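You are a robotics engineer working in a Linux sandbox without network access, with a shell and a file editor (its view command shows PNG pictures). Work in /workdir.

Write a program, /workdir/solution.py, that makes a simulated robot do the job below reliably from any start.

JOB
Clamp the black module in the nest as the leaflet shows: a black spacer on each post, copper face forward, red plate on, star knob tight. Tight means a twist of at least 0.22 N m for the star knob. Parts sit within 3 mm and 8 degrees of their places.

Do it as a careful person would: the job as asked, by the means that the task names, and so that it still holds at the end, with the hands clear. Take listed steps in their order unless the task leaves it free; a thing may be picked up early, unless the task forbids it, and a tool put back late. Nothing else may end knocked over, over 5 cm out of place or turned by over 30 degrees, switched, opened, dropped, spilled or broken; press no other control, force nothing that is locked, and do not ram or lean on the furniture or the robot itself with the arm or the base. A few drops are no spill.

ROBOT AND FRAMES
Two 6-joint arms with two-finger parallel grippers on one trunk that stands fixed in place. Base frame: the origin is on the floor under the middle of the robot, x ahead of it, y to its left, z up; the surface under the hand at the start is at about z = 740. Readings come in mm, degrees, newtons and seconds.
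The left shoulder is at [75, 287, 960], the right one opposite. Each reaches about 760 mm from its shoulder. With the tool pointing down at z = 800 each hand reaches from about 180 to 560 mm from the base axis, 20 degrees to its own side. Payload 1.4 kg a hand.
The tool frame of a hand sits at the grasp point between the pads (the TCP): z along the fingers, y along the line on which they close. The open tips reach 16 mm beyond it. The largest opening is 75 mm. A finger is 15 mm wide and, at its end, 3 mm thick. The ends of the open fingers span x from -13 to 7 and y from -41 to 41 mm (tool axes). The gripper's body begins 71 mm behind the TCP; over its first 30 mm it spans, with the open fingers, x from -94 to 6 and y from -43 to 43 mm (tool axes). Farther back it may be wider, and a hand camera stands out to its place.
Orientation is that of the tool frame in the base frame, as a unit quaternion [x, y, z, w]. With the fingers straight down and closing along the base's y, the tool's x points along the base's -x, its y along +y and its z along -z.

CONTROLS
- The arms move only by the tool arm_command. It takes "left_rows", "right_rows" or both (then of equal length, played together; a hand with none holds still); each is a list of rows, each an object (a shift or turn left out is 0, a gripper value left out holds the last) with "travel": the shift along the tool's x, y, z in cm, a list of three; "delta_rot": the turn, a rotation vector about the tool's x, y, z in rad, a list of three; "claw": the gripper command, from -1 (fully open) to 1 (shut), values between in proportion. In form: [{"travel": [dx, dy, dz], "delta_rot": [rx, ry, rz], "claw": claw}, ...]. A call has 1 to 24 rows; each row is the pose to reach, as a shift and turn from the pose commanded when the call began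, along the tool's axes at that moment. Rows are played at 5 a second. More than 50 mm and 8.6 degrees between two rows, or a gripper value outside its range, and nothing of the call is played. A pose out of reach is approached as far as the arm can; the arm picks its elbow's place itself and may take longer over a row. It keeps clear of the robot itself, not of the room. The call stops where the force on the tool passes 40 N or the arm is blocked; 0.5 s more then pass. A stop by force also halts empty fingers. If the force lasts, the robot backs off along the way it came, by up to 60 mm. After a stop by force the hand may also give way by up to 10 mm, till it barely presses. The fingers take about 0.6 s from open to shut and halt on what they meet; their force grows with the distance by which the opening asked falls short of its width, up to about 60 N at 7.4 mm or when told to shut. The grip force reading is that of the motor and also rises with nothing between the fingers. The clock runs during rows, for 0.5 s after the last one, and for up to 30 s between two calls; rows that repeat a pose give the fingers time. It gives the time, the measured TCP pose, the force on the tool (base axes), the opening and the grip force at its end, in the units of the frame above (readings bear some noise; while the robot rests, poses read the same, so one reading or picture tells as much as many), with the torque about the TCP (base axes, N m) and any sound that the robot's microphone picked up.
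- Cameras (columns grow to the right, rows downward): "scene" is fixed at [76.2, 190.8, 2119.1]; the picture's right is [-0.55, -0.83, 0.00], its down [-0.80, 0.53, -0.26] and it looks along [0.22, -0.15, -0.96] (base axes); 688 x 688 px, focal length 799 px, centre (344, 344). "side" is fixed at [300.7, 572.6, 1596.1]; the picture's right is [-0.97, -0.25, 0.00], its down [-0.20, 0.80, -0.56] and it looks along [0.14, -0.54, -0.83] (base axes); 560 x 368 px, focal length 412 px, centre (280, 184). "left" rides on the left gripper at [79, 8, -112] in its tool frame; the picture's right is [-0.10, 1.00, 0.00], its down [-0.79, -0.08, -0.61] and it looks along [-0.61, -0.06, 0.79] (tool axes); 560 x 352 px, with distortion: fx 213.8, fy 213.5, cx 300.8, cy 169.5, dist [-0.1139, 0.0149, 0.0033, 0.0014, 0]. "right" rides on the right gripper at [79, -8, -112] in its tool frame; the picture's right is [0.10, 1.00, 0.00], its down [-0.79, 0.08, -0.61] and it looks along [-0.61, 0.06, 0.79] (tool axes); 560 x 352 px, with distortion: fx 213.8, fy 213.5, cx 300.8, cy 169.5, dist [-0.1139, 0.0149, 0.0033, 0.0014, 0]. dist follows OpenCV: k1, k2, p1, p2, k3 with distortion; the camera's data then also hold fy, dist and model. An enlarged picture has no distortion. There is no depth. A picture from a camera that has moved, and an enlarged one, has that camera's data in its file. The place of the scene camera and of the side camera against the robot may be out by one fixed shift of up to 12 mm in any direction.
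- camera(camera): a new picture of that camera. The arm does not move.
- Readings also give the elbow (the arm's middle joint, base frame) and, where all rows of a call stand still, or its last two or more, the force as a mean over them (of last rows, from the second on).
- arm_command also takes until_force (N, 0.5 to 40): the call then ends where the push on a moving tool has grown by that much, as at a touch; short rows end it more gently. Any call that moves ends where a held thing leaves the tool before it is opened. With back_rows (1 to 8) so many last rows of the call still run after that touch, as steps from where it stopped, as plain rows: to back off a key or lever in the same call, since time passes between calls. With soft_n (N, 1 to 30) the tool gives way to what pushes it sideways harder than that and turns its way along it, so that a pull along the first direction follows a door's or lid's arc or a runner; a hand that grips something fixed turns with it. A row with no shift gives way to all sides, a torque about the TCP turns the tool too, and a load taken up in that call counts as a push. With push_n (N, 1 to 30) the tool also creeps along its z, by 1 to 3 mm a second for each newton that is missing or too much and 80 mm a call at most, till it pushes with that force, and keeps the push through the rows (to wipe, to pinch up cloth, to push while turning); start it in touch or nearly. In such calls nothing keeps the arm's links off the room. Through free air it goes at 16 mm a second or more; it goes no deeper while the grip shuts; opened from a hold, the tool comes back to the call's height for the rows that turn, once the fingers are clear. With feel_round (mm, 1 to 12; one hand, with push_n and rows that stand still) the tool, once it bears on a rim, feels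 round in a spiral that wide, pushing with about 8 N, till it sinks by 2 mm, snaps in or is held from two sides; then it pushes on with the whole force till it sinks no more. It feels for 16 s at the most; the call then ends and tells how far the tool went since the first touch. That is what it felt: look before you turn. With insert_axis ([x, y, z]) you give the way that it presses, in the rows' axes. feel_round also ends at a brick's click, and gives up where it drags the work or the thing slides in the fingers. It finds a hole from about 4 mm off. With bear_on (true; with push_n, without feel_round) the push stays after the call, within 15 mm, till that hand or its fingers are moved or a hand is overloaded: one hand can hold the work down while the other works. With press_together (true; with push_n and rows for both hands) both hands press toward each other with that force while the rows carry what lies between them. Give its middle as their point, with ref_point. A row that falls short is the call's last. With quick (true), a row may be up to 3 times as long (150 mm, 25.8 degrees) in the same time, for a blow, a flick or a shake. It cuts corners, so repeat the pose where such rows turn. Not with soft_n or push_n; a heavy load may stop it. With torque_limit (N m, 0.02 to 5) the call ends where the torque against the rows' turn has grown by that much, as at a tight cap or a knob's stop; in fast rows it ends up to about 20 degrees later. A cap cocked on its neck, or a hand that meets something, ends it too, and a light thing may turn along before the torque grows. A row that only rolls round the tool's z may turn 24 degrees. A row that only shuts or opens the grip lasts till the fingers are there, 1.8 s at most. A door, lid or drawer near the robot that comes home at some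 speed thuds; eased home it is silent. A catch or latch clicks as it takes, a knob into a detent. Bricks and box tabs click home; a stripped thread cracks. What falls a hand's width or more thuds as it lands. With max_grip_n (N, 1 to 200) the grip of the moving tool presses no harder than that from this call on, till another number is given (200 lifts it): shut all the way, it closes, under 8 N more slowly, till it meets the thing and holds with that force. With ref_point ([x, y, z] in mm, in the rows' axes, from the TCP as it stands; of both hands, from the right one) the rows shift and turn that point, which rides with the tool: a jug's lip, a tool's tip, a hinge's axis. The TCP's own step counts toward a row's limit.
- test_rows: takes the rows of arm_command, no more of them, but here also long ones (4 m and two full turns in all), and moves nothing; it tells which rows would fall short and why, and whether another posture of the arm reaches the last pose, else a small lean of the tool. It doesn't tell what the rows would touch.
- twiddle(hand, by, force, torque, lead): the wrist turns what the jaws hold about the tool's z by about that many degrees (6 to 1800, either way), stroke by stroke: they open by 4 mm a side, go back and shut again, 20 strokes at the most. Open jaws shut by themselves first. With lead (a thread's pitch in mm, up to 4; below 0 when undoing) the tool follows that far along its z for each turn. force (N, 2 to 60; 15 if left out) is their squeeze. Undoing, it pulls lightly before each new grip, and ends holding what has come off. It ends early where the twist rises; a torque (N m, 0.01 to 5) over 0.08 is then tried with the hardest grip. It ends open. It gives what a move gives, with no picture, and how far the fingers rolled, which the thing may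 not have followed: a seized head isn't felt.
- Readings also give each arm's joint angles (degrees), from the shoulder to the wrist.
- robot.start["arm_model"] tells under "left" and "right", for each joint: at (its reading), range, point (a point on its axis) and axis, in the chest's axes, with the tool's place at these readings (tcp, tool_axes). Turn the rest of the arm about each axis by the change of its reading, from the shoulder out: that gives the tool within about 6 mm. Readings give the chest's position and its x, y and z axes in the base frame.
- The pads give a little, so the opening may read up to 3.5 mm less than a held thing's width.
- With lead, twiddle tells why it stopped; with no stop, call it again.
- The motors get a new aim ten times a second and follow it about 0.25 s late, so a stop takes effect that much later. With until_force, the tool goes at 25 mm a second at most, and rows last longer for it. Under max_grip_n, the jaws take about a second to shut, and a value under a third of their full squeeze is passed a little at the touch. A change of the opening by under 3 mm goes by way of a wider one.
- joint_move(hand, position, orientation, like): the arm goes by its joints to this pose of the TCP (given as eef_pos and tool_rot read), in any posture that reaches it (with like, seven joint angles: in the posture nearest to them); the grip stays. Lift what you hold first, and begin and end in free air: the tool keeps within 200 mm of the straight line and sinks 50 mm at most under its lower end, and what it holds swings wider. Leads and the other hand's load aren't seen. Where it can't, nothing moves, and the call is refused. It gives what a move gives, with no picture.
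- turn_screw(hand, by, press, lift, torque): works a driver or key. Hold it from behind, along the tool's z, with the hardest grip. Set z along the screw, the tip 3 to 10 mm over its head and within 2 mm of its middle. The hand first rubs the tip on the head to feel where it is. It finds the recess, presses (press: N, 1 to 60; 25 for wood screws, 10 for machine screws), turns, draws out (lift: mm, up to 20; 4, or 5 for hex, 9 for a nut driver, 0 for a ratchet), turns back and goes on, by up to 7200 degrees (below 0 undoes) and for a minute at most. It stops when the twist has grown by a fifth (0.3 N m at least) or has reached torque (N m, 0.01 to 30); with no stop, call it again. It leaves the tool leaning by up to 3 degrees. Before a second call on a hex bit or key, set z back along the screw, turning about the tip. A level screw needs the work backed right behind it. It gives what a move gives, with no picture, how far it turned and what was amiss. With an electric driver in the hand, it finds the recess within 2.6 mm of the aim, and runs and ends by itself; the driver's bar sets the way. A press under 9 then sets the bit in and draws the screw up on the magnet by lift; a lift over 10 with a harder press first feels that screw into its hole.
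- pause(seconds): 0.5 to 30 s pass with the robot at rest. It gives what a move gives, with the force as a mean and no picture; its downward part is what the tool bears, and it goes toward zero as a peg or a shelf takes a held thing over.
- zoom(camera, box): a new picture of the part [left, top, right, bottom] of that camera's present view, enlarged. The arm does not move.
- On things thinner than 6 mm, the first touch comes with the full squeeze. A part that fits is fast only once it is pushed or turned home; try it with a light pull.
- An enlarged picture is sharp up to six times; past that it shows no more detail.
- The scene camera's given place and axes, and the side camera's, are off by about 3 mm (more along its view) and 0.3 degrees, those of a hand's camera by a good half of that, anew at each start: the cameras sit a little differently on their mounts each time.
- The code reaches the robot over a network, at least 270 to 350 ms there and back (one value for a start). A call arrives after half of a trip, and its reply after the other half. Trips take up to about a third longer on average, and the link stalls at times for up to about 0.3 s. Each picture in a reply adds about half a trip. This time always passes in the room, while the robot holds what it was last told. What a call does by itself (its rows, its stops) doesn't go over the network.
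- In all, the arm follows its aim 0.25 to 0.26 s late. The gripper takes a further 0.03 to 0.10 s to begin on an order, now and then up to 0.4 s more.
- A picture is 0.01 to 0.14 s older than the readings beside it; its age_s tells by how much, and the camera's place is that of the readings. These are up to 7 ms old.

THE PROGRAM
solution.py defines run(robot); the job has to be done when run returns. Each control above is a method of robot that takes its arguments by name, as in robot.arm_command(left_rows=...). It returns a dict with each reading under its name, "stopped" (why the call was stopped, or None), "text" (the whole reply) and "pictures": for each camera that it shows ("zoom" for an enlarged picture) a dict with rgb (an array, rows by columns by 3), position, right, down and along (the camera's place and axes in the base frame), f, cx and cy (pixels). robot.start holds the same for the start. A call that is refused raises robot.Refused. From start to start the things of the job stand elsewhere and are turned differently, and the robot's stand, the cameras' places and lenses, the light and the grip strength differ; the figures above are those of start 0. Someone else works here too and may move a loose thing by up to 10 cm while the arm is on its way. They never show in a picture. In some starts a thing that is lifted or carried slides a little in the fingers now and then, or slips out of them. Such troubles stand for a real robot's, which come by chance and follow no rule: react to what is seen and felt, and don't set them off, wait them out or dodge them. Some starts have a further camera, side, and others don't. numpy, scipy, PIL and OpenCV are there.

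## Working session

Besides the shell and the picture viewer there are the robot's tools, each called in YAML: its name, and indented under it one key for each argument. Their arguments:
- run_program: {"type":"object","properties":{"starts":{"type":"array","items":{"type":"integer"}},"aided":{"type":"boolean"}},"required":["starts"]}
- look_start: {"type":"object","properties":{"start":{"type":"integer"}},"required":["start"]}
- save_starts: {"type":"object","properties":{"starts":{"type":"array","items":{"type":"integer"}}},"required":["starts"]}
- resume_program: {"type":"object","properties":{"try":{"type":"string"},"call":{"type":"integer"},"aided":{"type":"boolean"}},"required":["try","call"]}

Start 0 reads:
time_s: 0.0
left_eef_pos: [252.4, 106.7, 1031.4]
left_tool_rot: [0.003, 1.0, -0.001, 0.005]
left_wrist_force: [0.4, 0.8, 0.1]
left_moment: [-0.04, -0.02, 0.0]
left_finger_gap: 75.0
left_gripper_force: 0.0
left_joint angles: [39.5, 7.9, 0.0, 84.3, 87.3, 90.3, 39.2]
left_elbow: [104.4, 265.2, 1218.7]
right_eef_pos: [272.5, -448.4, 984.6]
right_tool_rot: [0.002, 1.0, -0.006, 0.0]
right_wrist_force: [0.7, -0.6, -1.1]
right_moment: [-0.03, 0.01, -0.05]
right_finger_gap: 75.0
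right_gripper_force: 0.1
right_joint angles: [-29.7, 5.0, 0.0, 98.4, 76.3, 90.6, -29.6]
right_elbow: [95.9, -319.0, 1224.2]
chest position: [0.1, 0.0, 959.9]
chest axes: [[1.0, 0.0, 0.0], [0.0, 1.0, 0.0], [0.0, 0.0, 1.0]]
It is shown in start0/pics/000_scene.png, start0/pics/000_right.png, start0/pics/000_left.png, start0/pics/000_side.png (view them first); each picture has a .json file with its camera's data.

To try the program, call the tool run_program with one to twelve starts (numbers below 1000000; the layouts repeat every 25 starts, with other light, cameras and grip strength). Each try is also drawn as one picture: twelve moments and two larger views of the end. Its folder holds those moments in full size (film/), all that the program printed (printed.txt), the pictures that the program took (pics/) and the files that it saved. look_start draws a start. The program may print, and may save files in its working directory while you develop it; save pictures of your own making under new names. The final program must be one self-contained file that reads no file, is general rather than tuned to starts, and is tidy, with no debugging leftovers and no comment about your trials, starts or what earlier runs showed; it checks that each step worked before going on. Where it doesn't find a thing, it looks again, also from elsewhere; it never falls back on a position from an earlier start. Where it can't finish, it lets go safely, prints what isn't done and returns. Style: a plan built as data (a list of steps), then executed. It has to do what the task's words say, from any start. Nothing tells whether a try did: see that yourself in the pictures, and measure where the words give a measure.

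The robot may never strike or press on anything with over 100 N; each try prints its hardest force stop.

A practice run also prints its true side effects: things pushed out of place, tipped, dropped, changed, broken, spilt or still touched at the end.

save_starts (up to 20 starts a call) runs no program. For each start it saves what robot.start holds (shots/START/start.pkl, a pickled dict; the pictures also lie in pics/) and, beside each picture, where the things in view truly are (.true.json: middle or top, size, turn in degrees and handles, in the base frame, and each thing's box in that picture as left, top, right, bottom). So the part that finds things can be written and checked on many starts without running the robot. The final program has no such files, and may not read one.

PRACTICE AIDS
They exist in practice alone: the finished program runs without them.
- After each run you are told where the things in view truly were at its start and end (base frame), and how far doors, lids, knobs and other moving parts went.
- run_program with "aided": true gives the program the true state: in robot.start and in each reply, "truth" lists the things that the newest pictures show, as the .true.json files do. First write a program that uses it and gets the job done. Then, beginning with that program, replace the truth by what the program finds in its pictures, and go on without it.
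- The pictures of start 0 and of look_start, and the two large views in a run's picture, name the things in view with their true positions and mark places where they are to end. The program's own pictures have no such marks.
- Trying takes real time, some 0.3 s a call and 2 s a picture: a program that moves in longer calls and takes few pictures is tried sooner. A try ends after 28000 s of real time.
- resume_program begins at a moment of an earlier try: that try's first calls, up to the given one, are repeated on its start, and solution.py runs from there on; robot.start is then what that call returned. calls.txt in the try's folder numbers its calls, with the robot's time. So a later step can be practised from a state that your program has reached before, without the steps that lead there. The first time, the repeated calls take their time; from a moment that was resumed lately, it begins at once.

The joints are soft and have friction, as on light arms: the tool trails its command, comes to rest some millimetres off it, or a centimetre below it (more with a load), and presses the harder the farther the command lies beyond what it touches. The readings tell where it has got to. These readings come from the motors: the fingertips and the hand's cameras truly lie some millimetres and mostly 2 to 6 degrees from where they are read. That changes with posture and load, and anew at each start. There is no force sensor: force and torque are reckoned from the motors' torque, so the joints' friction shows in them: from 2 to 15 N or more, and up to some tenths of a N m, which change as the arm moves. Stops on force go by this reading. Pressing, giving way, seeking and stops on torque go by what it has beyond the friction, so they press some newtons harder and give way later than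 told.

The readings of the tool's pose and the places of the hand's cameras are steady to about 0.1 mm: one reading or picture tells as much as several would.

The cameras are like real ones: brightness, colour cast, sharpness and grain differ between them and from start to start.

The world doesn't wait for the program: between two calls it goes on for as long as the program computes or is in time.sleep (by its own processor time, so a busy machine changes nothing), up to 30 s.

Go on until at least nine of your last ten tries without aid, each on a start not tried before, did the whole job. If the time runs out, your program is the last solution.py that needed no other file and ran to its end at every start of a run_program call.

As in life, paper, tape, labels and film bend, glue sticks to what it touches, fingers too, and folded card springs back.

```bash
cd /workdir; ls -laR . | head -50; for f in start0/pics/*.json; do echo $f; cat $f; echo; done; nproc; free -g; python3 -V; pip list 2>/dev/null
```

```text
.:
total 16
drwxr-xr-x  4 agent agent 4096 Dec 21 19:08 .
drwxr-xr-x 22 root  root  4096 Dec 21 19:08 ..
drwxr-xr-x  2 agent agent 4096 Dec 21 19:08 pics
drwxr-xr-x  3 agent agent 4096 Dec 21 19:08 start0

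./pics:
total 8
drwxr-xr-x 2 agent agent 4096 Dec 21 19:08 .
drwxr-xr-x 4 agent agent 4096 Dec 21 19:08 ..

./start0:
total 12
drwxr-xr-x 3 agent agent 4096 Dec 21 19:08 .
drwxr-xr-x 4 agent agent 4096 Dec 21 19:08 ..
drwxr-xr-x 2 agent agent 4096 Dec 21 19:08 pics

./start0/pics:
total 1400
drwxr-xr-x 2 agent agent   4096 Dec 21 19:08 .
drwxr-xr-x 3 agent agent   4096 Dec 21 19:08 ..
-rw-r--r-- 1 agent agent    276 Jan  1  1970 000_left.json
-rw-r--r-- 1 agent agent 240358 Jan  1  1970 000_left.png
-rw-r--r-- 1 agent agent    276 Jan  1  1970 000_right.json
-rw-r--r-- 1 agent agent 263251 Jan  1  1970 000_right.png
-rw-r--r-- 1 agent agent    195 Jan  1  1970 000_scene.json
-rw-r--r-- 1 agent agent 604667 Jan  1  1970 000_scene.png
-rw-r--r-- 1 agent agent    196 Jan  1  1970 000_side.json
-rw-r--r-- 1 agent agent 291116 Jan  1  1970 000_side.png
start0/pics/000_left.json
{"position": [173.1, 115.6, 1142.3], "right": [0.1015, 0.9948, -0.0005], "down": [0.7802, -0.0793, 0.6205], "along": [0.6172, -0.0634, -0.7843], "f": 213.8, "cx": 300.8, "cy": 169.5, "fy": 213.5, "dist": [-0.1139, 0.0149, 0.0033, 0.0014, 0], "model": "radial", "age_s": 0.135}
start0/pics/000_right.json
{"position": [193.7, -455.0, 1097.1], "right": [-0.0951, 0.9954, -0.0117], "down": [0.7869, 0.0823, 0.6115], "along": [0.6096, 0.0489, -0.7912], "f": 213.8, "cx": 300.8, "cy": 169.5, "fy": 213.5, "dist": [-0.1139, 0.0149, 0.0033, 0.0014, 0], "model": "radial", "age_s": 0.114}
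start0/pics/000_scene.json
{"position": [76.2, 190.8, 2119.1], "right": [-0.5539, -0.8326, 0.0], "down": [-0.8031, 0.5344, -0.2635], "along": [0.2194, -0.146, -0.9647], "f": 799.3, "cx": 344.0, "cy": 344.0, "age_s": 0.127}
start0/pics/000_side.json
{"position": [300.7, 572.6, 1596.1], "right": [-0.9694, -0.2456, 0.0], "down": [-0.2034, 0.8027, -0.5607], "along": [0.1377, -0.5435, -0.828], "f": 412.5, "cx": 280.0, "cy": 184.0, "age_s": 0.127}
2
               total        used        free      shared  buff/cache   available
Mem:               3           0           3           0           0           3
Swap:              0           0           0
Python 3.13.15
```

View /workdir/start0/pics/000_scene.png

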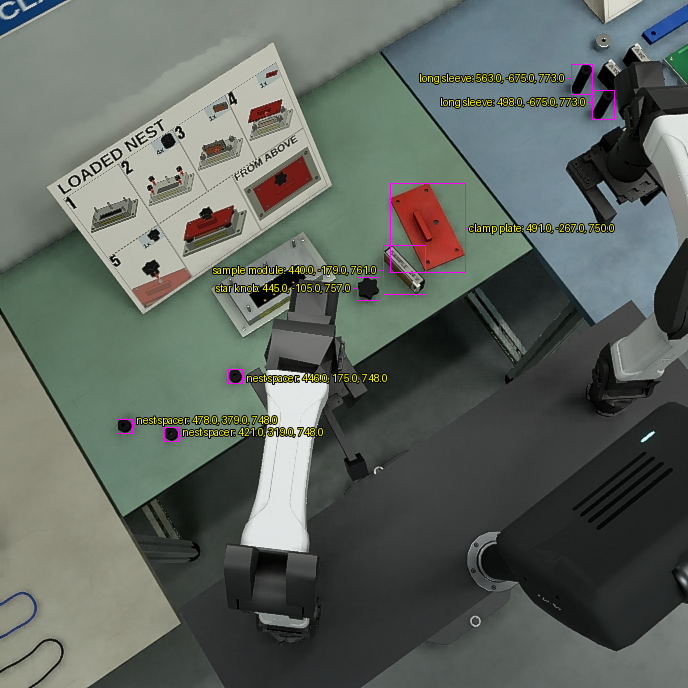

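View /workdir/start0/pics/000_right.png

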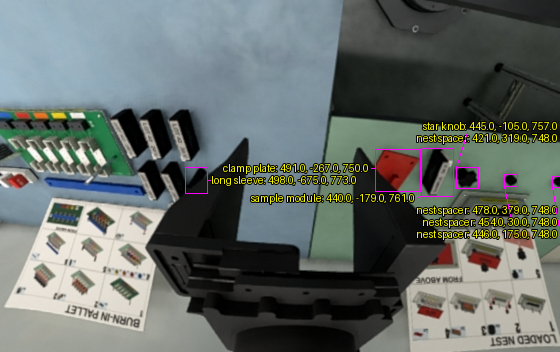

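View /workdir/start0/pics/000_left.png

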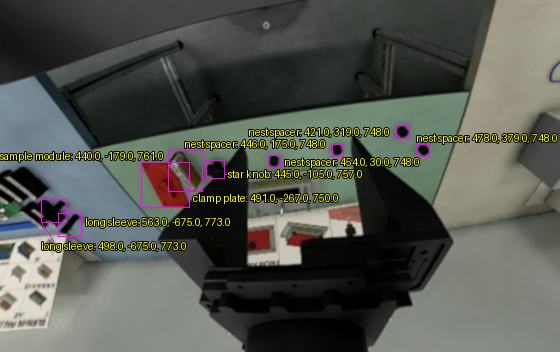

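View /workdir/start0/pics/000_side.png

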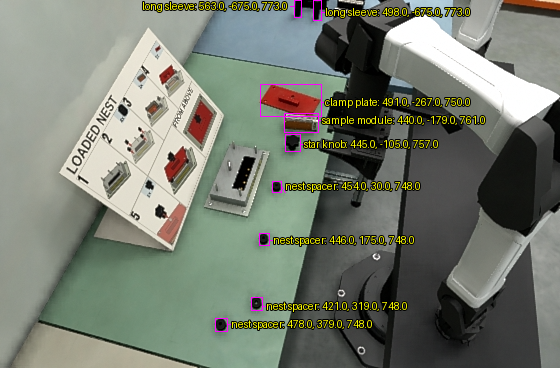

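save_starts:
  starts: [0,1,2,3,4,5,6,7,8,9,10,11,12,13,14]

```text
shots/0: start.pkl, pics/000_scene.true.json, pics/000_right.true.json, pics/000_left.true.json, pics/000_side.true.json
shots/1: start.pkl, pics/000_scene.true.json, pics/000_right.true.json, pics/000_left.true.json, pics/000_side.true.json
shots/2: start.pkl, pics/000_scene.true.json, pics/000_right.true.json, pics/000_left.true.json, pics/000_side.true.json
shots/3: start.pkl, pics/000_scene.true.json, pics/000_right.true.json, pics/000_left.true.json, pics/000_side.true.json
shots/4: start.pkl, pics/000_scene.true.json, pics/000_right.true.json, pics/000_left.true.json, pics/000_side.true.json
shots/5: start.pkl, pics/000_scene.true.json, pics/000_right.true.json, pics/000_left.true.json, pics/000_side.true.json
shots/6: start.pkl, pics/000_scene.true.json, pics/000_right.true.json, pics/000_left.true.json, pics/000_side.true.json
shots/7: start.pkl, pics/000_scene.true.json, pics/000_right.true.json, pics/000_left.true.json, pics/000_side.true.json
shots/8: start.pkl, pics/000_scene.true.json, pics/000_right.true.json, pics/000_left.true.json, pics/000_side.true.json
shots/9: start.pkl, pics/000_scene.true.json, pics/000_right.true.json, pics/000_left.true.json, pics/000_side.true.json
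shots/10: start.pkl, pics/000_scene.true.json, pics/000_right.true.json, pics/000_left.true.json, pics/000_side.true.json
shots/11: start.pkl, pics/000_scene.true.json, pics/000_right.true.json, pics/000_left.true.json, pics/000_side.true.json
shots/12: start.pkl, pics/000_scene.true.json, pics/000_right.true.json, pics/000_left.true.json, pics/000_side.true.json
shots/13: start.pkl, pics/000_scene.true.json, pics/000_right.true.json, pics/000_left.true.json, pics/000_side.true.json
shots/14: start.pkl, pics/000_scene.true.json, pics/000_right.true.json, pics/000_left.true.json, pics/000_side.true.json
```

```bash
cd /workdir; ls shots/0 shots/0/pics; cat shots/0/pics/000_scene.true.json; echo; cat shots/0/pics/000_side.true.json; python3 -c "
import pickle,pprint
d=pickle.load(open('shots/0/start.pkl','rb'))
for k,v in d.items():
    if k=='pictures':
        for c,p in v.items(): print(c,{a:(b.shape if hasattr(b,'shape') else b) for a,b in p.items()})
    else: print(k, v)
"; python3 -c "import cv2,scipy,numpy,PIL;print(cv2.__version__,scipy.__version__,numpy.__version__,PIL.__version__)"; python3 -c "import matplotlib"; python3 -c "import torch"; python3 -c "import sklearn"; python3 -c "import numba"; which gcc cc g++
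```

```text
shots/0:
pics
start.pkl

shots/0/pics:
000_left.json
000_left.png
000_left.true.json
000_right.json
000_right.png
000_right.true.json
000_scene.json
000_scene.png
000_scene.true.json
000_side.json
000_side.png
000_side.true.json
{"time_s": 0.0, "things": [{"name": "sample module", "centre": [440.0, -179.0, 761.0], "size": [90.0, 20.0, 42.0], "yaw": -173.0, "tilt": 0, "foot_top_z": [740.0, 782.0], "box": [383, 245, 425, 294]}, {"name": "clamp plate", "centre": [491.0, -267.0, 750.0], "size": [156.0, 80.0, 21.0], "yaw": 170.0, "tilt": 0, "foot_top_z": [740.0, 761.0], "box": [390, 183, 465, 272]}, {"name": "nest spacer", "centre": [478.0, 379.0, 748.0], "size": [22.0, 22.0, 16.0], "yaw": 25.0, "tilt": 0, "foot_top_z": [740.0, 756.0], "box": [117, 419, 132, 433]}, {"name": "nest spacer", "centre": [421.0, 319.0, 748.0], "size": [22.0, 22.0, 16.0], "yaw": 32.0, "tilt": 0, "foot_top_z": [740.0, 756.0], "box": [164, 427, 178, 441]}, {"name": "nest spacer", "centre": [454.0, 30.0, 748.0], "size": [22.0, 22.0, 16.0], "yaw": 23.0, "tilt": 0, "foot_top_z": [740.0, 756.0]}, {"name": "nest spacer", "centre": [446.0, 175.0, 748.0], "size": [22.0, 22.0, 16.0], "yaw": -136.0, "tilt": 0, "foot_top_z": [740.0, 756.0], "box": [228, 369, 242, 383]}, {"name": "star knob", "centre": [445.0, -105.0, 757.0], "size": [41.0, 36.0, 34.0], "yaw": -23.0, "tilt": 0, "foot_top_z": [740.0, 774.0], "box": [357, 277, 379, 300]}, {"name": "long sleeve", "centre": [498.0, -675.0, 773.0], "size": [22.0, 22.0, 66.0], "yaw": -90.0, "tilt": 0, "foot_top_z": [740.0, 806.0], "box": [592, 90, 614, 119]}, {"name": "long sleeve", "centre": [563.0, -675.0, 773.0], "size": [22.0, 22.0, 66.0], "yaw": -90.0, "tilt": 0, "foot_top_z": [740.0, 806.0], "box": [571, 64, 592, 94]}]}
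{"time_s": 0.0, "things": [{"name": "sample module", "centre": [440.0, -179.0, 761.0], "size": [90.0, 20.0, 42.0], "yaw": -173.0, "tilt": 0, "foot_top_z": [740.0, 782.0], "box": [284, 113, 318, 132]}, {"name": "clamp plate", "centre": [491.0, -267.0, 750.0], "size": [156.0, 80.0, 21.0], "yaw": 170.0, "tilt": 0, "foot_top_z": [740.0, 761.0], "box": [260, 84, 321, 116]}, {"name": "nest spacer", "centre": [478.0, 379.0, 748.0], "size": [22.0, 22.0, 16.0], "yaw": 25.0, "tilt": 0, "foot_top_z": [740.0, 756.0], "box": [215, 318, 227, 331]}, {"name": "nest spacer", "centre": [421.0, 319.0, 748.0], "size": [22.0, 22.0, 16.0], "yaw": 32.0, "tilt": 0, "foot_top_z": [740.0, 756.0], "box": [251, 297, 262, 310]}, {"name": "nest spacer", "centre": [454.0, 30.0, 748.0], "size": [22.0, 22.0, 16.0], "yaw": 23.0, "tilt": 0, "foot_top_z": [740.0, 756.0], "box": [272, 181, 281, 192]}, {"name": "nest spacer", "centre": [446.0, 175.0, 748.0], "size": [22.0, 22.0, 16.0], "yaw": -136.0, "tilt": 0, "foot_top_z": [740.0, 756.0], "box": [259, 233, 269, 245]}, {"name": "star knob", "centre": [445.0, -105.0, 757.0], "size": [41.0, 36.0, 34.0], "yaw": -23.0, "tilt": 0, "foot_top_z": [740.0, 774.0], "box": [285, 134, 300, 151]}, {"name": "long sleeve", "centre": [498.0, -675.0, 773.0], "size": [22.0, 22.0, 66.0], "yaw": -90.0, "tilt": 0, "foot_top_z": [740.0, 806.0], "box": [313, 0, 321, 20]}, {"name": "long sleeve", "centre": [563.0, -675.0, 773.0], "size": [22.0, 22.0, 66.0], "yaw": -90.0, "tilt": 0, "foot_top_z": [740.0, 806.0], "box": [294, 0, 301, 17]}]}stopped None
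text time_s: 0.0
left_eef_pos: [252.4, 106.7, 1031.4]
left_tool_rot: [0.003, 1.0, -0.001, 0.005]
left_wrist_force: [0.4, 0.8, 0.1]
left_moment: [-0.04, -0.02, 0.0]
left_finger_gap: 75.0
left_gripper_force: 0.0
left_joint angles: [39.5, 7.9, 0.0, 84.3, 87.3, 90.3, 39.2]
left_elbow: [104.4, 265.2, 1218.7]
right_eef_pos: [272.5, -448.4, 984.6]
right_tool_rot: [0.002, 1.0, -0.006, 0.0]
right_wrist_force: [0.7, -0.6, -1.1]
right_moment: [-0.03, 0.01, -0.05]
right_finger_gap: 75.0
right_gripper_force: 0.1
right_joint angles: [-29.7, 5.0, 0.0, 98.4, 76.3, 90.6, -29.6]
right_elbow: [95.9, -319.0, 1224.2]
chest position: [0.1, 0.0, 959.9]
chest axes: [[1.0, 0.0, 0.0], [0.0, 1.0, 0.0], [0.0, 0.0, 1.0]]
time_s 0.0
left_eef_pos [252.4, 106.7, 1031.4]
left_tool_rot [0.003, 1.0, -0.001, 0.005]
left_wrist_force [0.4, 0.8, 0.1]
left_moment [-0.04, -0.02, 0.0]
left_finger_gap 75.0
left_gripper_force 0.0
left_joint angles [39.5, 7.9, 0.0, 84.3, 87.3, 90.3, 39.2]
left_elbow [104.4, 265.2, 1218.7]
right_eef_pos [272.5, -448.4, 984.6]
right_tool_rot [0.002, 1.0, -0.006, 0.0]
right_wrist_force [0.7, -0.6, -1.1]
right_moment [-0.03, 0.01, -0.05]
right_finger_gap 75.0
right_gripper_force 0.1
right_joint angles [-29.7, 5.0, 0.0, 98.4, 76.3, 90.6, -29.6]
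right_elbow [95.9, -319.0, 1224.2]
chest position [0.1, 0.0, 959.9]
chest axes [[1.0, 0.0, 0.0], [0.0, 1.0, 0.0], [0.0, 0.0, 1.0]]
scene {'position': (3,), 'right': (3,), 'down': (3,), 'along': (3,), 'f': 799.3, 'cx': 344.0, 'cy': 344.0, 'age_s': 0.127, 'rgb': (688, 688, 3)}
right {'position': (3,), 'right': (3,), 'down': (3,), 'along': (3,), 'f': 213.8, 'cx': 300.8, 'cy': 169.5, 'fy': 213.5, 'dist': (5,), 'model': 'radial', 'age_s': 0.114, 'rgb': (352, 560, 3)}
left {'position': (3,), 'right': (3,), 'down': (3,), 'along': (3,), 'f': 213.8, 'cx': 300.8, 'cy': 169.5, 'fy': 213.5, 'dist': (5,), 'model': 'radial', 'age_s': 0.135, 'rgb': (352, 560, 3)}
side {'position': (3,), 'right': (3,), 'down': (3,), 'along': (3,), 'f': 412.5, 'cx': 280.0, 'cy': 184.0, 'age_s': 0.127, 'rgb': (368, 560, 3)}
arm_model {'left': {'at': [39.46, 7.92, 0.0, 84.27, 87.3, 90.31, 39.18], 'range': [[-148.0, 173.0], [-88.0, 118.0], [0.0, 0.0], [2.0, 175.0], [-88.0, 88.0], [2.0, 178.0], [-118.0, 118.0]], 'point': [[60.0, 300.0, -40.9], [75.4, 287.3, 0.0], [75.4, 287.3, 0.0], [103.5, 264.1, 261.5], [294.3, 107.1, 312.1], [325.3, 81.6, 238.4], [295.2, 106.6, 202.8]], 'axis': [[0.0, 0.0, -1.0], [0.6355, 0.7721, 0.0], [0.0, 0.0, 0.0], [0.6355, 0.7721, 0.0], [0.6355, 0.7721, 0.0], [0.772, -0.6355, 0.0089], [-0.0103, 0.0015, 0.9999]], 'slides': [False, False, False, False, False, False, False], 'tcp': [252.5, 106.7, 71.3], 'tool_axes': [[-0.9999, 0.0049, -0.0103], [0.0049, 1.0, -0.0014], [0.0103, -0.0015, -0.9999]]}, 'right': {'at': [-29.73, 4.97, 0.0, 98.41, 76.31, 90.57, -29.55], 'range': [[-148.0, 173.0], [-88.0, 118.0], [0.0, 0.0], [2.0, 175.0], [-88.0, 88.0], [2.0, 178.0], [-118.0, 118.0]], 'point': [[60.0, -300.0, -40.9], [77.4, -309.9, 0.0], [77.4, -309.9, 0.0], [97.2, -321.2, 263.0], [316.3, -446.3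, 264.7], [350.9, -466.2, 190.9], [316.6, -447.0, 155.4]], 'axis': [[0.0, 0.0, 1.0], [0.496, 0.8683, 0.0], [0.0, 0.0, 0.0], [0.496, 0.8683, 0.0], [0.496, 0.8683, 0.0], [-0.8683, 0.496, -0.0054], [-0.0003, -0.0113, -0.9999]], 'slides': [False, False, False, False, False, False, False], 'tcp': [272.6, -448.3, 24.4], 'tool_axes': [[-1.0, 0.0032, 0.0003], [0.0032, 0.9999, -0.0113], [-0.0003, -0.0113, -0.9999]]}}
4.12.0 1.16.1 2.3.5 12.3.0Traceback (most recent call last):
  File "<string>", line 1, in <module>
    import matplotlib
ModuleNotFoundError: No module named 'matplotlib'
Traceback (most recent call last):
  File "<string>", line 1, in <module>
    import torch
ModuleNotFoundError: No module named 'torch'
Traceback (most recent call last):
  File "<string>", line 1, in <module>
    import sklearn
ModuleNotFoundError: No module named 'sklearn'
Traceback (most recent call last):
  File "<string>", line 1, in <module>
    import numba
ModuleNotFoundError: No module named 'numba'
which: no gcc in (/usr/local/sbin:/usr/local/bin:/usr/sbin:/usr/bin:/sbin:/bin)
which: no cc in (/usr/local/sbin:/usr/local/bin:/usr/sbin:/usr/bin:/sbin:/bin)
which: no g++ in (/usr/local/sbin:/usr/local/bin:/usr/sbin:/usr/bin:/sbin:/bin)
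```

```bash
cd /workdir; mkdir -p dev; cat > dev/mont.py <<'E'
import sys,cv2,numpy as np
def mont(imgs,cols,out,scale=1.0,labels=None):
    imgs=[cv2.imread(i) if isinstance(i,str) else i for i in imgs]
    if scale!=1: imgs=[cv2.resize(i,None,fx=scale,fy=scale,interpolation=cv2.INTER_AREA if scale<1 else cv2.INTER_CUBIC) for i in imgs]
    h=max(i.shape[0] for i in imgs); w=max(i.shape[1] for i in imgs)
    rows=(len(imgs)+cols-1)//cols
    M=np.zeros((rows*h,cols*w,3),np.uint8)
    for k,i in enumerate(imgs):
        r,c=divmod(k,cols); M[r*h:r*h+i.shape[0],c*w:c*w+i.shape[1]]=i
        if labels: cv2.putText(M,str(labels[k]),(c*w+4,r*h+16),cv2.FONT_HERSHEY_SIMPLEX,0.5,(0,255,255),1,cv2.LINE_AA)
    cv2.imwrite(out,M)
if __name__=='__main__':
    out,cols,scale=sys.argv[1],int(sys.argv[2]),float(sys.argv[3])
    mont(sys.argv[4:],cols,out,scale,[ '/'.join(s.split('/')[-3:]).replace('/pics','') for s in sys.argv[4:]])
E
python3 dev/mont.py /tmp/m.png 3 0.8 shots/{1,2,3,4,5,6,7,8,9}/pics/000_scene.png
python3 - <<'E'
import json,pickle
for s in range(15):
    t=json.load(open(f'/workdir/shots/{s}/pics/000_scene.true.json'))
    d=pickle.load(open(f'/workdir/shots/{s}/start.pkl','rb'))
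    print(s,d['left_eef_pos'],d['right_eef_pos'],d['chest position'],d['pictures']['scene']['position'].round(), d['pictures']['scene']['f'], list(d['pictures']), d['pictures']['left']['f'], d['pictures']['scene']['rgb'].shape)
    print('   ',[(x['name'].split()[-1],*[int(c) for c in x['centre']],int(x['yaw'])) for x in t['things']])
E
```

```text
0 [252.4, 106.7, 1031.4] [272.5, -448.4, 984.6] [0.1, 0.0, 959.9] [  76.  191. 2119.] 799.3 ['scene', 'right', 'left', 'side'] 213.8 (688, 688, 3)
    [('module', 440, -179, 761, -173), ('plate', 491, -267, 750, 170), ('spacer', 478, 379, 748, 25), ('spacer', 421, 319, 748, 32), ('spacer', 454, 30, 748, 23), ('spacer', 446, 175, 748, -136), ('knob', 445, -105, 757, -23), ('sleeve', 498, -675, 773, -90), ('sleeve', 563, -675, 773, -90)]
1 [287.5, 170.7, 986.4] [314.4, -116.9, 987.2] [0.0, 0.0, 959.9] [ 152. -163. 1736.] 787.7 ['scene', 'right', 'left', 'side'] 213.8 (688, 688, 3)
    [('module', 322, 36, 761, 67), ('plate', 422, -220, 750, -124), ('spacer', 359, 176, 748, 74), ('spacer', 476, 199, 748, -172), ('spacer', 382, 21, 748, 86), ('spacer', 318, 170, 748, 6), ('knob', 292, -120, 757, -14), ('leaflet', 631, 72, 873, -86)]
2 [243.4, 484.8, 1019.6] [264.8, -69.7, 987.1] [0.1, -0.1, 959.9] [ -87.  295. 2128.] 945.1 ['scene', 'right', 'left', 'side'] 213.8 (688, 688, 3)
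    [('module', 345, 41, 761, -64), ('plate', 390, -362, 750, 172), ('spacer', 539, 303, 748, 141), ('spacer', 414, 312, 748, 64), ('spacer', 577, 197, 748, -168), ('spacer', 350, 137, 748, 156), ('knob', 328, -214, 757, 170), ('load', 383, 670, 799, -90), ('leaflet', 642, -71, 873, -87)]
3 [268.9, 53.7, 987.2] [309.8, -242.1, 986.1] [-0.1, -0.0, 960.0] [ 615.   -6. 1784.] 684.6 ['scene', 'right', 'left', 'side'] 213.8 (688, 688, 3)
    [('module', 339, -299, 761, -109), ('plate', 486, -367, 750, 69), ('spacer', 317, -129, 748, -82), ('spacer', 417, 126, 748, 121), ('spacer', 489, 247, 748, 35), ('spacer', 338, 124, 748, 149), ('knob', 344, -209, 757, -21), ('leaflet', 636, -32, 873, -90)]
4 [302.1, 393.2, 988.2] [299.1, -256.5, 986.5] [-0.1, -0.0, 959.8] [ 114.  144. 1834.] 723.6 ['scene', 'right', 'left', 'side'] 213.8 (688, 688, 3)
    [('module', 368, -59, 761, -29), ('plate', 418, -438, 750, 146), ('spacer', 469, 32, 748, 170), ('spacer', 337, 156, 748, -6), ('spacer', 447, -297, 748, 179), ('spacer', 512, 22, 748, 76), ('knob', 361, -227, 757, -92), ('load', 433, 620, 799, -90), ('leaflet', 693, -153, 873, -92)]
5 [327.2, 221.4, 986.5] [286.9, -424.7, 984.5] [0.1, 0.2, 960.0] [-2.000e+00 -2.430e+02  2.068e+03] 945.1 ['scene', 'right', 'left', 'side'] 213.8 (688, 688, 3)
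    [('module', 583, 237, 761, 154), ('plate', 520, -330, 750, -69), ('spacer', 441, 177, 748, 136), ('spacer', 384, 123, 748, 5), ('spacer', 484, 82, 748, 44), ('spacer', 402, -110, 748, -117), ('knob', 408, 1, 757, 89)]
6 [293.9, 415.6, 984.6] [300.0, -255.4, 1012.7] [-0.0, 0.2, 960.0] [ 158.  227. 1829.] 945.1 ['scene', 'right', 'left', 'side'] 213.8 (688, 688, 3)
    [('module', 464, 33, 761, -111), ('plate', 495, -400, 750, 38), ('spacer', 413, -167, 748, 157), ('spacer', 553, 124, 748, -170), ('spacer', 396, -56, 748, 28), ('spacer', 529, 14, 748, 118), ('knob', 473, -196, 757, -110), ('load', 483, 620, 799, -90)]
7 [293.5, 161.5, 986.2] [263.4, -73.0, 986.7] [0.0, 0.1, 960.1] [ 535.  -65. 2172.] 862.4 ['scene', 'right', 'left', 'side'] 213.8 (688, 688, 3)
    [('module', 441, 135, 761, 172), ('plate', 586, -265, 750, -155), ('spacer', 302, -78, 748, 77), ('spacer', 440, 70, 748, 179), ('spacer', 293, 125, 748, 25), ('spacer', 344, 19, 748, -120), ('knob', 262, 49, 757, 34), ('leaflet', 641, 53, 873, -93)]
8 [301.1, 401.1, 985.2] [320.1, -294.9, 986.5] [-0.0, -0.0, 959.9] [ 322.   73. 1845.] 899.9 ['scene', 'right', 'left', 'side'] 213.8 (688, 688, 3)
    [('module', 373, -154, 761, 59), ('plate', 475, -336, 750, -88), ('spacer', 497, -222, 748, 106), ('spacer', 504, 201, 748, 97), ('spacer', 408, 142, 748, 102), ('spacer', 532, 253, 748, 143), ('knob', 391, -319, 757, 83), ('load', 433, 670, 799, -90)]
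9 [325.3, 225.4, 986.4] [299.6, -404.7, 984.3] [-0.1, 0.1, 959.9] [ 348. -152. 1853.] 833.1 ['scene', 'right', 'left', 'side'] 213.8 (688, 688, 3)
    [('module', 364, 200, 761, -94), ('plate', 564, -292, 750, 36), ('spacer', 359, 321, 748, -31), ('spacer', 410, 174, 748, -47), ('spacer', 370, 104, 748, -90), ('spacer', 605, 387, 748, -52), ('knob', 421, -106, 757, 157), ('sleeve', 448, -675, 773, -90), ('sleeve', 513, -675, 773, -90), ('leaflet', 677, 32, 873, -95)]
10 [334.3, 311.5, 986.4] [304.5, -384.3, 984.7] [-0.1, -0.1, 960.1] [ -22.  -14. 1772.] 830.6 ['scene', 'right', 'left', 'side'] 213.8 (688, 688, 3)
    [('module', 348, 168, 761, 85), ('plate', 474, -275, 750, 148), ('spacer', 301, 63, 748, 14), ('spacer', 540, 318, 748, -157), ('spacer', 314, 344, 748, 97), ('spacer', 427, 211, 748, -97), ('knob', 385, 44, 757, 10), ('sleeve', 398, -675, 773, -90), ('sleeve', 463, -675, 773, -90), ('leaflet', 635, 37, 873, -93)]
11 [310.8, 245.0, 1019.3] [264.9, -71.1, 986.9] [0.1, 0.0, 960.0] [ 400.    0. 1779.] 686.0 ['scene', 'right', 'left', 'side'] 213.8 (688, 688, 3)
    [('module', 346, 184, 761, 98), ('plate', 463, -219, 750, 172), ('spacer', 380, 77, 748, -75), ('spacer', 401, 128, 748, -120), ('spacer', 475, 195, 748, -28), ('spacer', 568, 314, 748, 97), ('knob', 383, -107, 757, 17)]
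12 [297.2, 150.5, 987.6] [262.1, -80.3, 987.1] [0.1, 0.1, 960.0] [ 425. -191. 1760.] 675.7 ['scene', 'right', 'left', 'side'] 213.8 (688, 688, 3)
    [('module', 445, 130, 761, -145), ('plate', 443, -274, 750, 13), ('spacer', 522, 97, 748, 27), ('spacer', 374, 276, 748, -166), ('spacer', 323, 178, 748, -13), ('spacer', 412, 56, 748, 109), ('knob', 420, -154, 757, 63), ('leaflet', 683, -39, 873, -91)]
13 [285.7, 171.4, 986.6] [310.1, -122.7, 987.6] [0.0, -0.0, 960.0] [ 452.  -99. 1822.] 610.5 ['scene', 'right', 'left', 'side'] 213.8 (688, 688, 3)
    [('module', 330, -59, 761, -132), ('plate', 540, -279, 750, 76), ('spacer', 597, 293, 748, 143), ('spacer', 347, 212, 748, -140), ('spacer', 356, 151, 748, 127), ('spacer', 307, 53, 748, -30), ('knob', 430, -209, 757, -124), ('leaflet', 626, 37, 873, -92)]
14 [226.2, 503.6, 985.4] [263.9, -71.8, 986.8] [-0.0, 0.0, 959.9] [ 228.  338. 1783.] 776.6 ['scene', 'right', 'left', 'side'] 213.8 (688, 688, 3)
    [('module', 493, -83, 761, 121), ('plate', 469, -217, 750, 154), ('spacer', 572, 398, 748, 91), ('spacer', 429, 377, 748, -40), ('spacer', 459, 123, 748, -87), ('spacer', 445, 255, 748, 106), ('knob', 415, 9, 757, 24), ('load', 483, 820, 799, -90)]
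```

View /tmp/m.png

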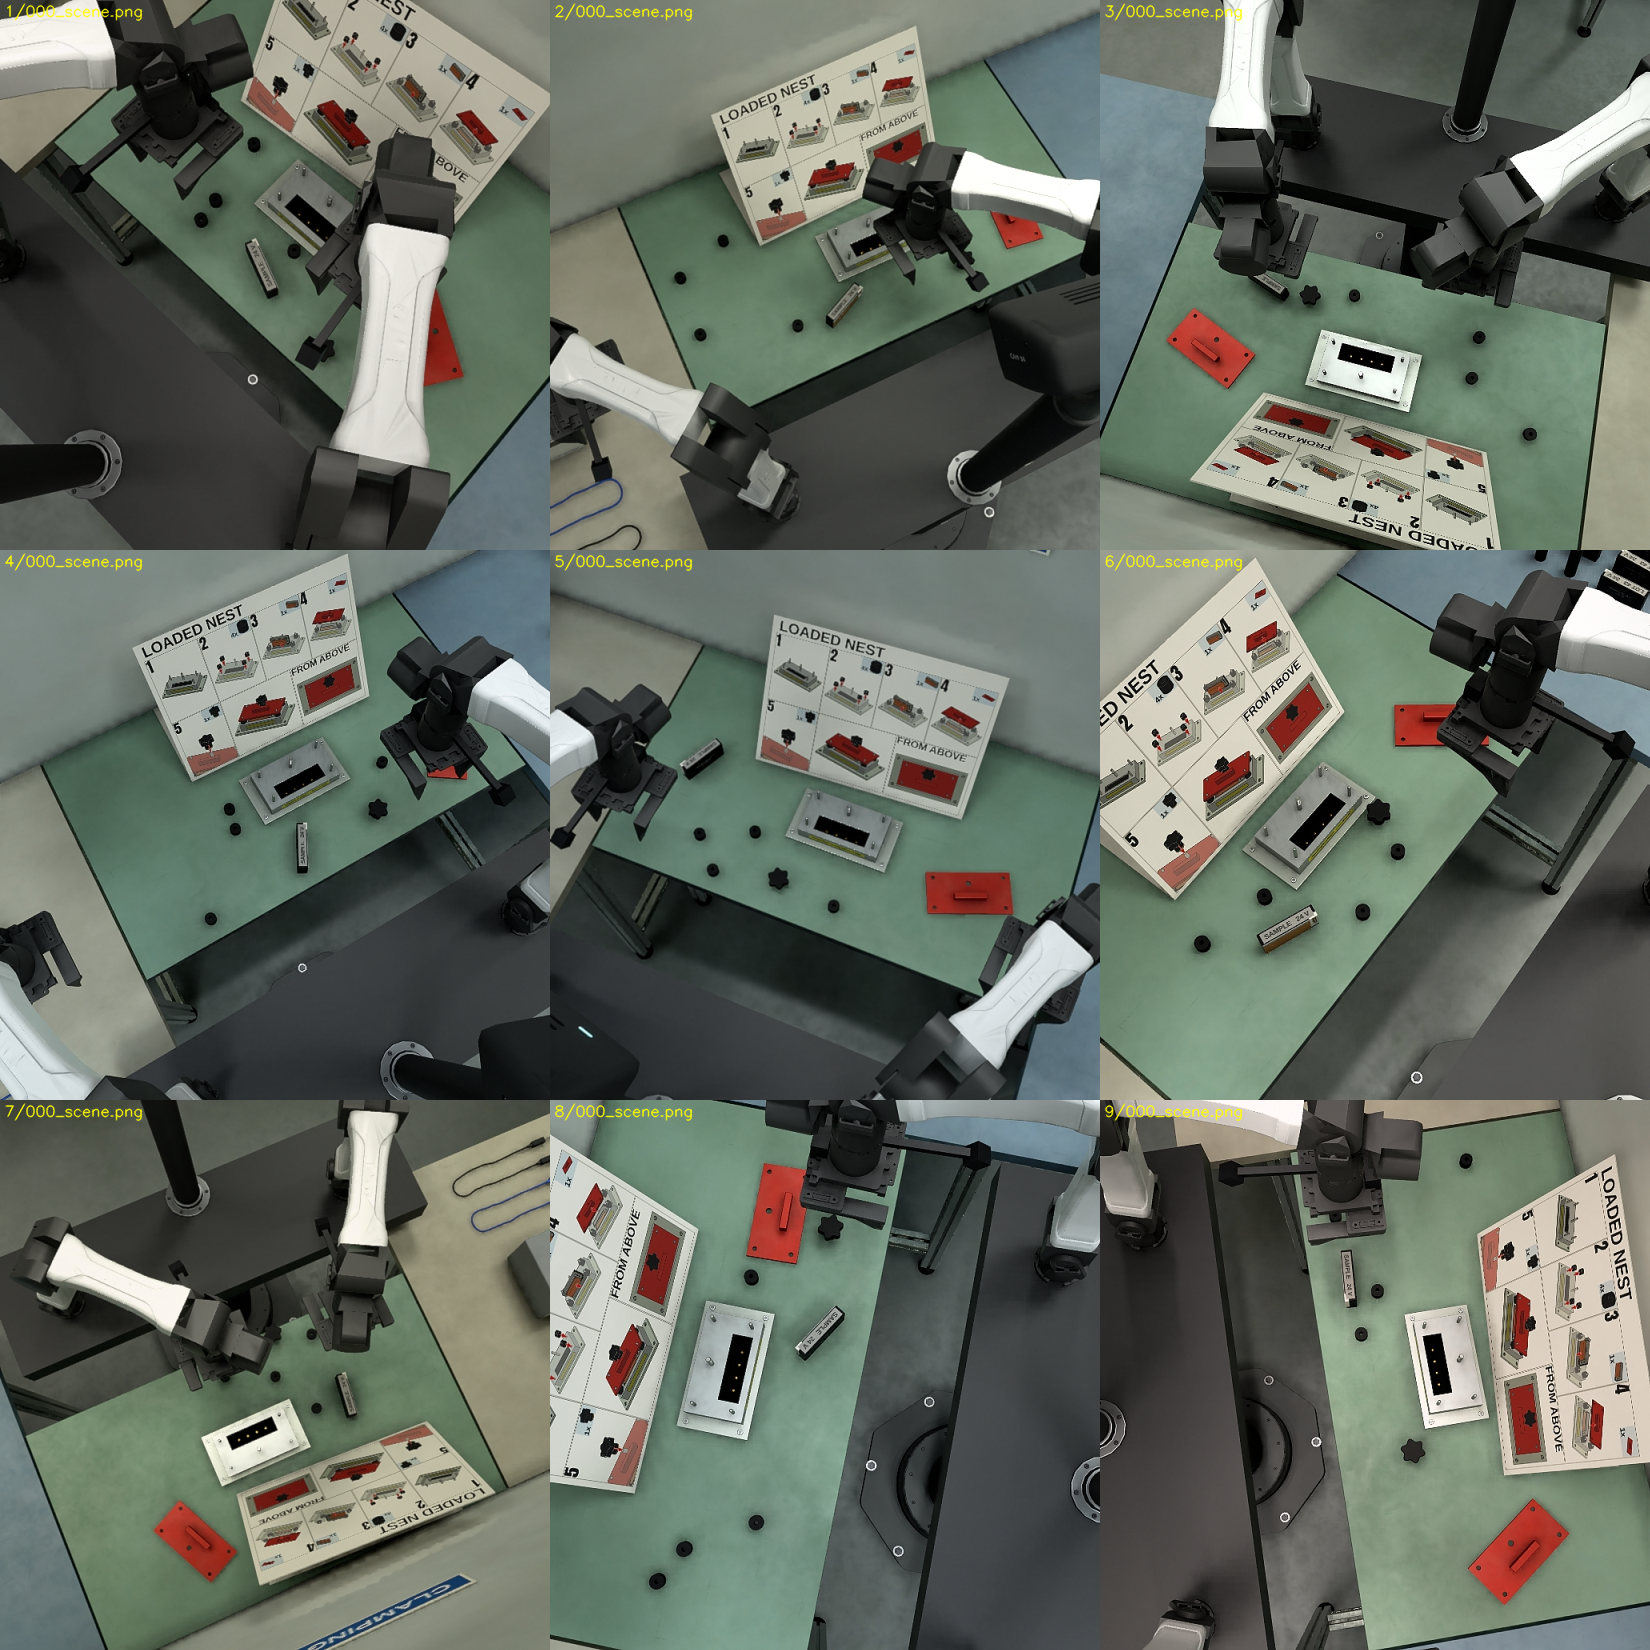

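```bash
cd /workdir; cat > solution.py <<'E'
import numpy as np, cv2, pickle
def proj(p, X):
    d=np.array(X,float)-p['position']
    return np.array([p['cx']+p['f']*d@p['right']/(d@p['along']), p['cy']+p['f']*d@p['down']/(d@p['along'])])
def run(robot):
    print(robot.start.keys())
    print(robot.start.get('truth'))
    P=robot.start['pictures']
    def z(cam,c,h):
        r=robot.zoom(camera=cam,box=[int(c[0]-h),int(c[1]-h),int(c[0]+h),int(c[1]+h)])
        p=r['pictures']['zoom']
        print(cam,c,h,{k:(v.shape if k=='rgb' else v) for k,v in p.items()})
    # leaflet
    for c in [(315,120),(375,135),(435,155),(495,170),(290,225),(360,250),(470,275)]:
        z('scene',c,57)
    z('scene',(365,348),80)
    for t in robot.start['truth']:
        if t['name'] in('sample module','clamp plate','star knob'):
            for cam in P:
                if cam in('scene','side'):
                    try: z(cam,proj(P[cam],t['centre']),57 if cam=='scene' else 40)
                    except Exception as e: print(e)
E
```

```text
(no output)
```

run_program:
  starts: [5]
  aided: true

```text
start 5: the program ran to its end; ended at 9 s after 14 calls; force stops 0; side effects: none; picture: runs/002_start5/film.png
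truly, at the start (base frame, mm): sample module middle [583.0, 237.0, 761.0], turned 154.0 degrees; clamp plate middle [520.0, -330.0, 750.0], turned -69.0 degrees; nest spacer middle [441.0, 177.0, 748.0], turned 136.0 degrees; nest spacer middle [384.0, 123.0, 748.0], turned 5.0 degrees; nest spacer middle [484.0, 82.0, 748.0], turned 44.0 degrees; nest spacer middle [402.0, -110.0, 748.0], turned -117.0 degrees; star knob middle [408.0, 1.0, 757.0], turned 89.0 degrees
truly, at the end (base frame, mm): sample module middle [583.0, 237.0, 761.0], turned 154.0 degrees; clamp plate middle [520.0, -330.0, 750.0], turned -69.0 degrees; nest spacer middle [441.0, 177.0, 748.0], turned 136.0 degrees; nest spacer middle [384.0, 123.0, 748.0], turned 5.0 degrees; nest spacer middle [484.0, 82.0, 748.0], turned 44.0 degrees; nest spacer middle [402.0, -110.0, 748.0], turned -117.0 degrees; star knob middle [408.0, 1.0, 757.0], turned 89.0 degrees
 array([ 0.373 ,  0.149 , -0.9158]), 'f': 5704.0, 'cx': 247.4, 'cy': 911.3, 'age_s': 0.097, 'rgb': (688, 688, 3)}
scene (470, 275) 57 {'position': array([-1.5000e+00, -2.4260e+02,  2.0681e+03]), 'right': array([ 0.371 , -0.9286,  0.    ]), 'down': array([-0.8504, -0.3398, -0.4017]), 'along': array([ 0.373 ,  0.149 , -0.9158]), 'f': 5704.0, 'cx': -416.4, 'cy': 760.4, 'age_s': 0.101, 'rgb': (688, 688, 3)}
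scene (365, 348) 80 {'position': array([-1.5000e+00, -2.4260e+02,  2.0681e+03]), 'right': array([ 0.371 , -0.9286,  0.    ]), 'down': array([-0.8504, -0.3398, -0.4017]), 'along': array([ 0.373 ,  0.149 , -0.9158]), 'f': 4064.1, 'cx': 253.7, 'cy': 326.8, 'age_s': 0.118, 'rgb': (688, 688, 3)}
scene [198.71983861 258.19210689] 57 {'position': array([-1.5000e+00, -2.4260e+02,  2.0681e+03]), 'right': array([ 0.371 , -0.9286,  0.    ]), 'down': array([-0.8504, -0.3398, -0.4017]), 'along': array([ 0.373 ,  0.149 , -0.9158]), 'f': 5704.0, 'cx': 1225.1, 'cy': 863.0, 'age_s': 0.111, 'rgb': (688, 688, 3)}
side [360.22179413 131.34924048] 40 {'position': array([ 635.3, -757. , 1415.1]), 'right': array([0.9574, 0.2888, 0.    ]), 'down': array([ 0.1923, -0.6374, -0.7462]), 'along': array([-0.2155,  0.7144, -0.6658]), 'f': 1801.6, 'cx': -88.0, 'cy': 427.8, 'age_s': 0.095, 'rgb': (368, 560, 3)}
scene [530.91934927 422.74332594] 57 {'position': array([-1.5000e+00, -2.4260e+02,  2.0681e+03]), 'right': array([ 0.371 , -0.9286,  0.    ]), 'down': array([-0.8504, -0.3398, -0.4017]), 'along': array([ 0.373 ,  0.149 , -0.9158]), 'f': 5704.0, 'cx': -778.5, 'cy': -126.7, 'age_s': 0.108, 'rgb': (688, 688, 3)}
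side [286.55237122 286.34738691] 40 {'position': array([ 635.3, -757. , 1415.1]), 'right': array([0.9574, 0.2888, 0.    ]), 'down': array([ 0.1923, -0.6374, -0.7462]), 'along': array([-0.2155,  0.7144, -0.6658]), 'f': 1801.6, 'cx': 252.4, 'cy': -285.2, 'age_s': 0.105, 'rgb': (368, 560, 3)}
scene [293.48401412 409.05029614] 57 {'position': array([-1.5000e+00, -2.4260e+02,  2.0681e+03]), 'right': array([ 0.371 , -0.9286,  0.    ]), 'down': array([-0.8504, -0.3398, -0.4017]), 'along': array([ 0.373 ,  0.149 , -0.9158]), 'f': 5704.0, 'cx': 651.8, 'cy': -48.3, 'age_s': 0.099, 'rgb': (688, 688, 3)}
side [280.49237547 170.37713354] 40 {'position': array([ 635.3, -757. , 1415.1]), 'right': array([0.9574, 0.2888, 0.    ]), 'down': array([ 0.1923, -0.6374, -0.7462]), 'along': array([-0.2155,  0.7144, -0.6658]), 'f': 1801.6, 'cx': 280.0, 'cy': 248.4, 'age_s': 0.102, 'rgb': (368, 560, 3)}
```

```bash
cd /workdir; ls -R runs | head -80; cat runs/002_start5/calls.txt; head -c 2500 runs/002_start5/printed.txt; python3 dev/mont.py /tmp/m.png 3 0.85 runs/002_start5/pics/00[1-9]_zoom.png
```

```text
runs:
002_start5

runs/002_start5:
calls.txt
film
film.png
pics
printed.txt
solution.py

runs/002_start5/film:
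00_0s.png
01_0s.png
02_0s.png
03_6s.png
04_6s.png
05_6s.png
06_6s.png
07_6s.png
08_6s.png
09_9s.png
10_9s.png
11_9s.png

runs/002_start5/pics:
000_left.json
000_left.png
000_right.json
000_right.png
000_scene.json
000_scene.png
000_side.json
000_side.png
001_zoom.json
001_zoom.png
002_zoom.json
002_zoom.png
003_zoom.json
003_zoom.png
004_zoom.json
004_zoom.png
005_zoom.json
005_zoom.png
006_zoom.json
006_zoom.png
007_zoom.json
007_zoom.png
008_zoom.json
008_zoom.png
009_zoom.json
009_zoom.png
011_zoom.json
011_zoom.png
012_zoom.json
012_zoom.png
013_zoom.json
013_zoom.png
014_zoom.json
014_zoom.png
015_zoom.json
015_zoom.png
1 0.2 s zoom
2 0.9 s zoom
3 1.6 s zoom
4 2.1 s zoom
5 2.8 s zoom
6 3.4 s zoom
7 4.0 s zoom
8 4.6 s zoom
9 5.3 s zoom
10 5.8 s zoom
11 6.6 s zoom
12 7.1 s zoom
13 7.7 s zoom
14 8.5 s zoom
dict_keys(['stopped', 'text', 'time_s', 'left_eef_pos', 'left_tool_rot', 'left_wrist_force', 'left_moment', 'left_finger_gap', 'left_gripper_force', 'left_joint angles', 'left_elbow', 'right_eef_pos', 'right_tool_rot', 'right_wrist_force', 'right_moment', 'right_finger_gap', 'right_gripper_force', 'right_joint angles', 'right_elbow', 'chest position', 'chest axes', 'truth', 'pictures', 'arm_model'])
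[{'name': 'sample module', 'centre': [583.0, 237.0, 761.0], 'size': [90.0, 20.0, 42.0], 'yaw': 154.0, 'tilt': 0, 'foot_top_z': [740.0, 782.0]}, {'name': 'clamp plate', 'centre': [520.0, -330.0, 750.0], 'size': [156.0, 80.0, 21.0], 'yaw': -69.0, 'tilt': 0, 'foot_top_z': [740.0, 761.0]}, {'name': 'nest spacer', 'centre': [441.0, 177.0, 748.0], 'size': [22.0, 22.0, 16.0], 'yaw': 136.0, 'tilt': 0, 'foot_top_z': [740.0, 756.0]}, {'name': 'nest spacer', 'centre': [384.0, 123.0, 748.0], 'size': [22.0, 22.0, 16.0], 'yaw': 5.0, 'tilt': 0, 'foot_top_z': [740.0, 756.0]}, {'name': 'nest spacer', 'centre': [484.0, 82.0, 748.0], 'size': [22.0, 22.0, 16.0], 'yaw': 44.0, 'tilt': 0, 'foot_top_z': [740.0, 756.0]}, {'name': 'nest spacer', 'centre': [402.0, -110.0, 748.0], 'size': [22.0, 22.0, 16.0], 'yaw': -117.0, 'tilt': 0, 'foot_top_z': [740.0, 756.0]}, {'name': 'star knob', 'centre': [408.0, 1.0, 757.0], 'size': [41.0, 36.0, 34.0], 'yaw': 89.0, 'tilt': 0, 'foot_top_z': [740.0, 774.0]}]
scene (315, 120) 57 {'position': array([-1.5000e+00, -2.4260e+02,  2.0681e+03]), 'right': array([ 0.371 , -0.9286,  0.    ]), 'down': array([-0.8504, -0.3398, -0.4017]), 'along': array([ 0.373 ,  0.149 , -0.9158]), 'f': 5704.0, 'cx': 519.0, 'cy': 1695.9, 'age_s': 0.1, 'rgb': (688, 688, 3)}
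scene (375, 135) 57 {'position': array([-1.5000e+00, -2.4260e+02,  2.0681e+03]), 'right': array([ 0.371 , -0.9286,  0.    ]), 'down': array([-0.8504, -0.3398, -0.4017]), 'along': array([ 0.373 ,  0.149 , -0.9158]), 'f': 5704.0, 'cx': 156.9, 'cy': 1605.3, 'age_s': 0.103, 'rgb': (688, 688, 3)}
scene (435, 155) 57 {'position': array([-1.5000e+00, -2.4260e+02,  2.0681e+03]), 'right': array([ 0.371 , -0.9286,  0.    ]), 'down': array([-0.8504, -0.3398, -0.4017]), 'along': array([ 0.373 ,  0.149 , -0.9158]), 'f': 5704.0, 'cx': -205.2, 'cy': 1484.6, 'age_s': 0.097, 'rgb': (688, 688, 3)}
scene (495, 170) 57 {'position': array([-1.5000e+00, -2.4260e+02,  2.0681e+03]), 'right': array([ 0.371 , -0.9286,  0.    ]), 'down': array([-0.8504, -0.3398, -0.4017]), 'along': array([ 0.373 ,  0.149 , -0.9158]), 'f': 5704.0, 'cx': 
```

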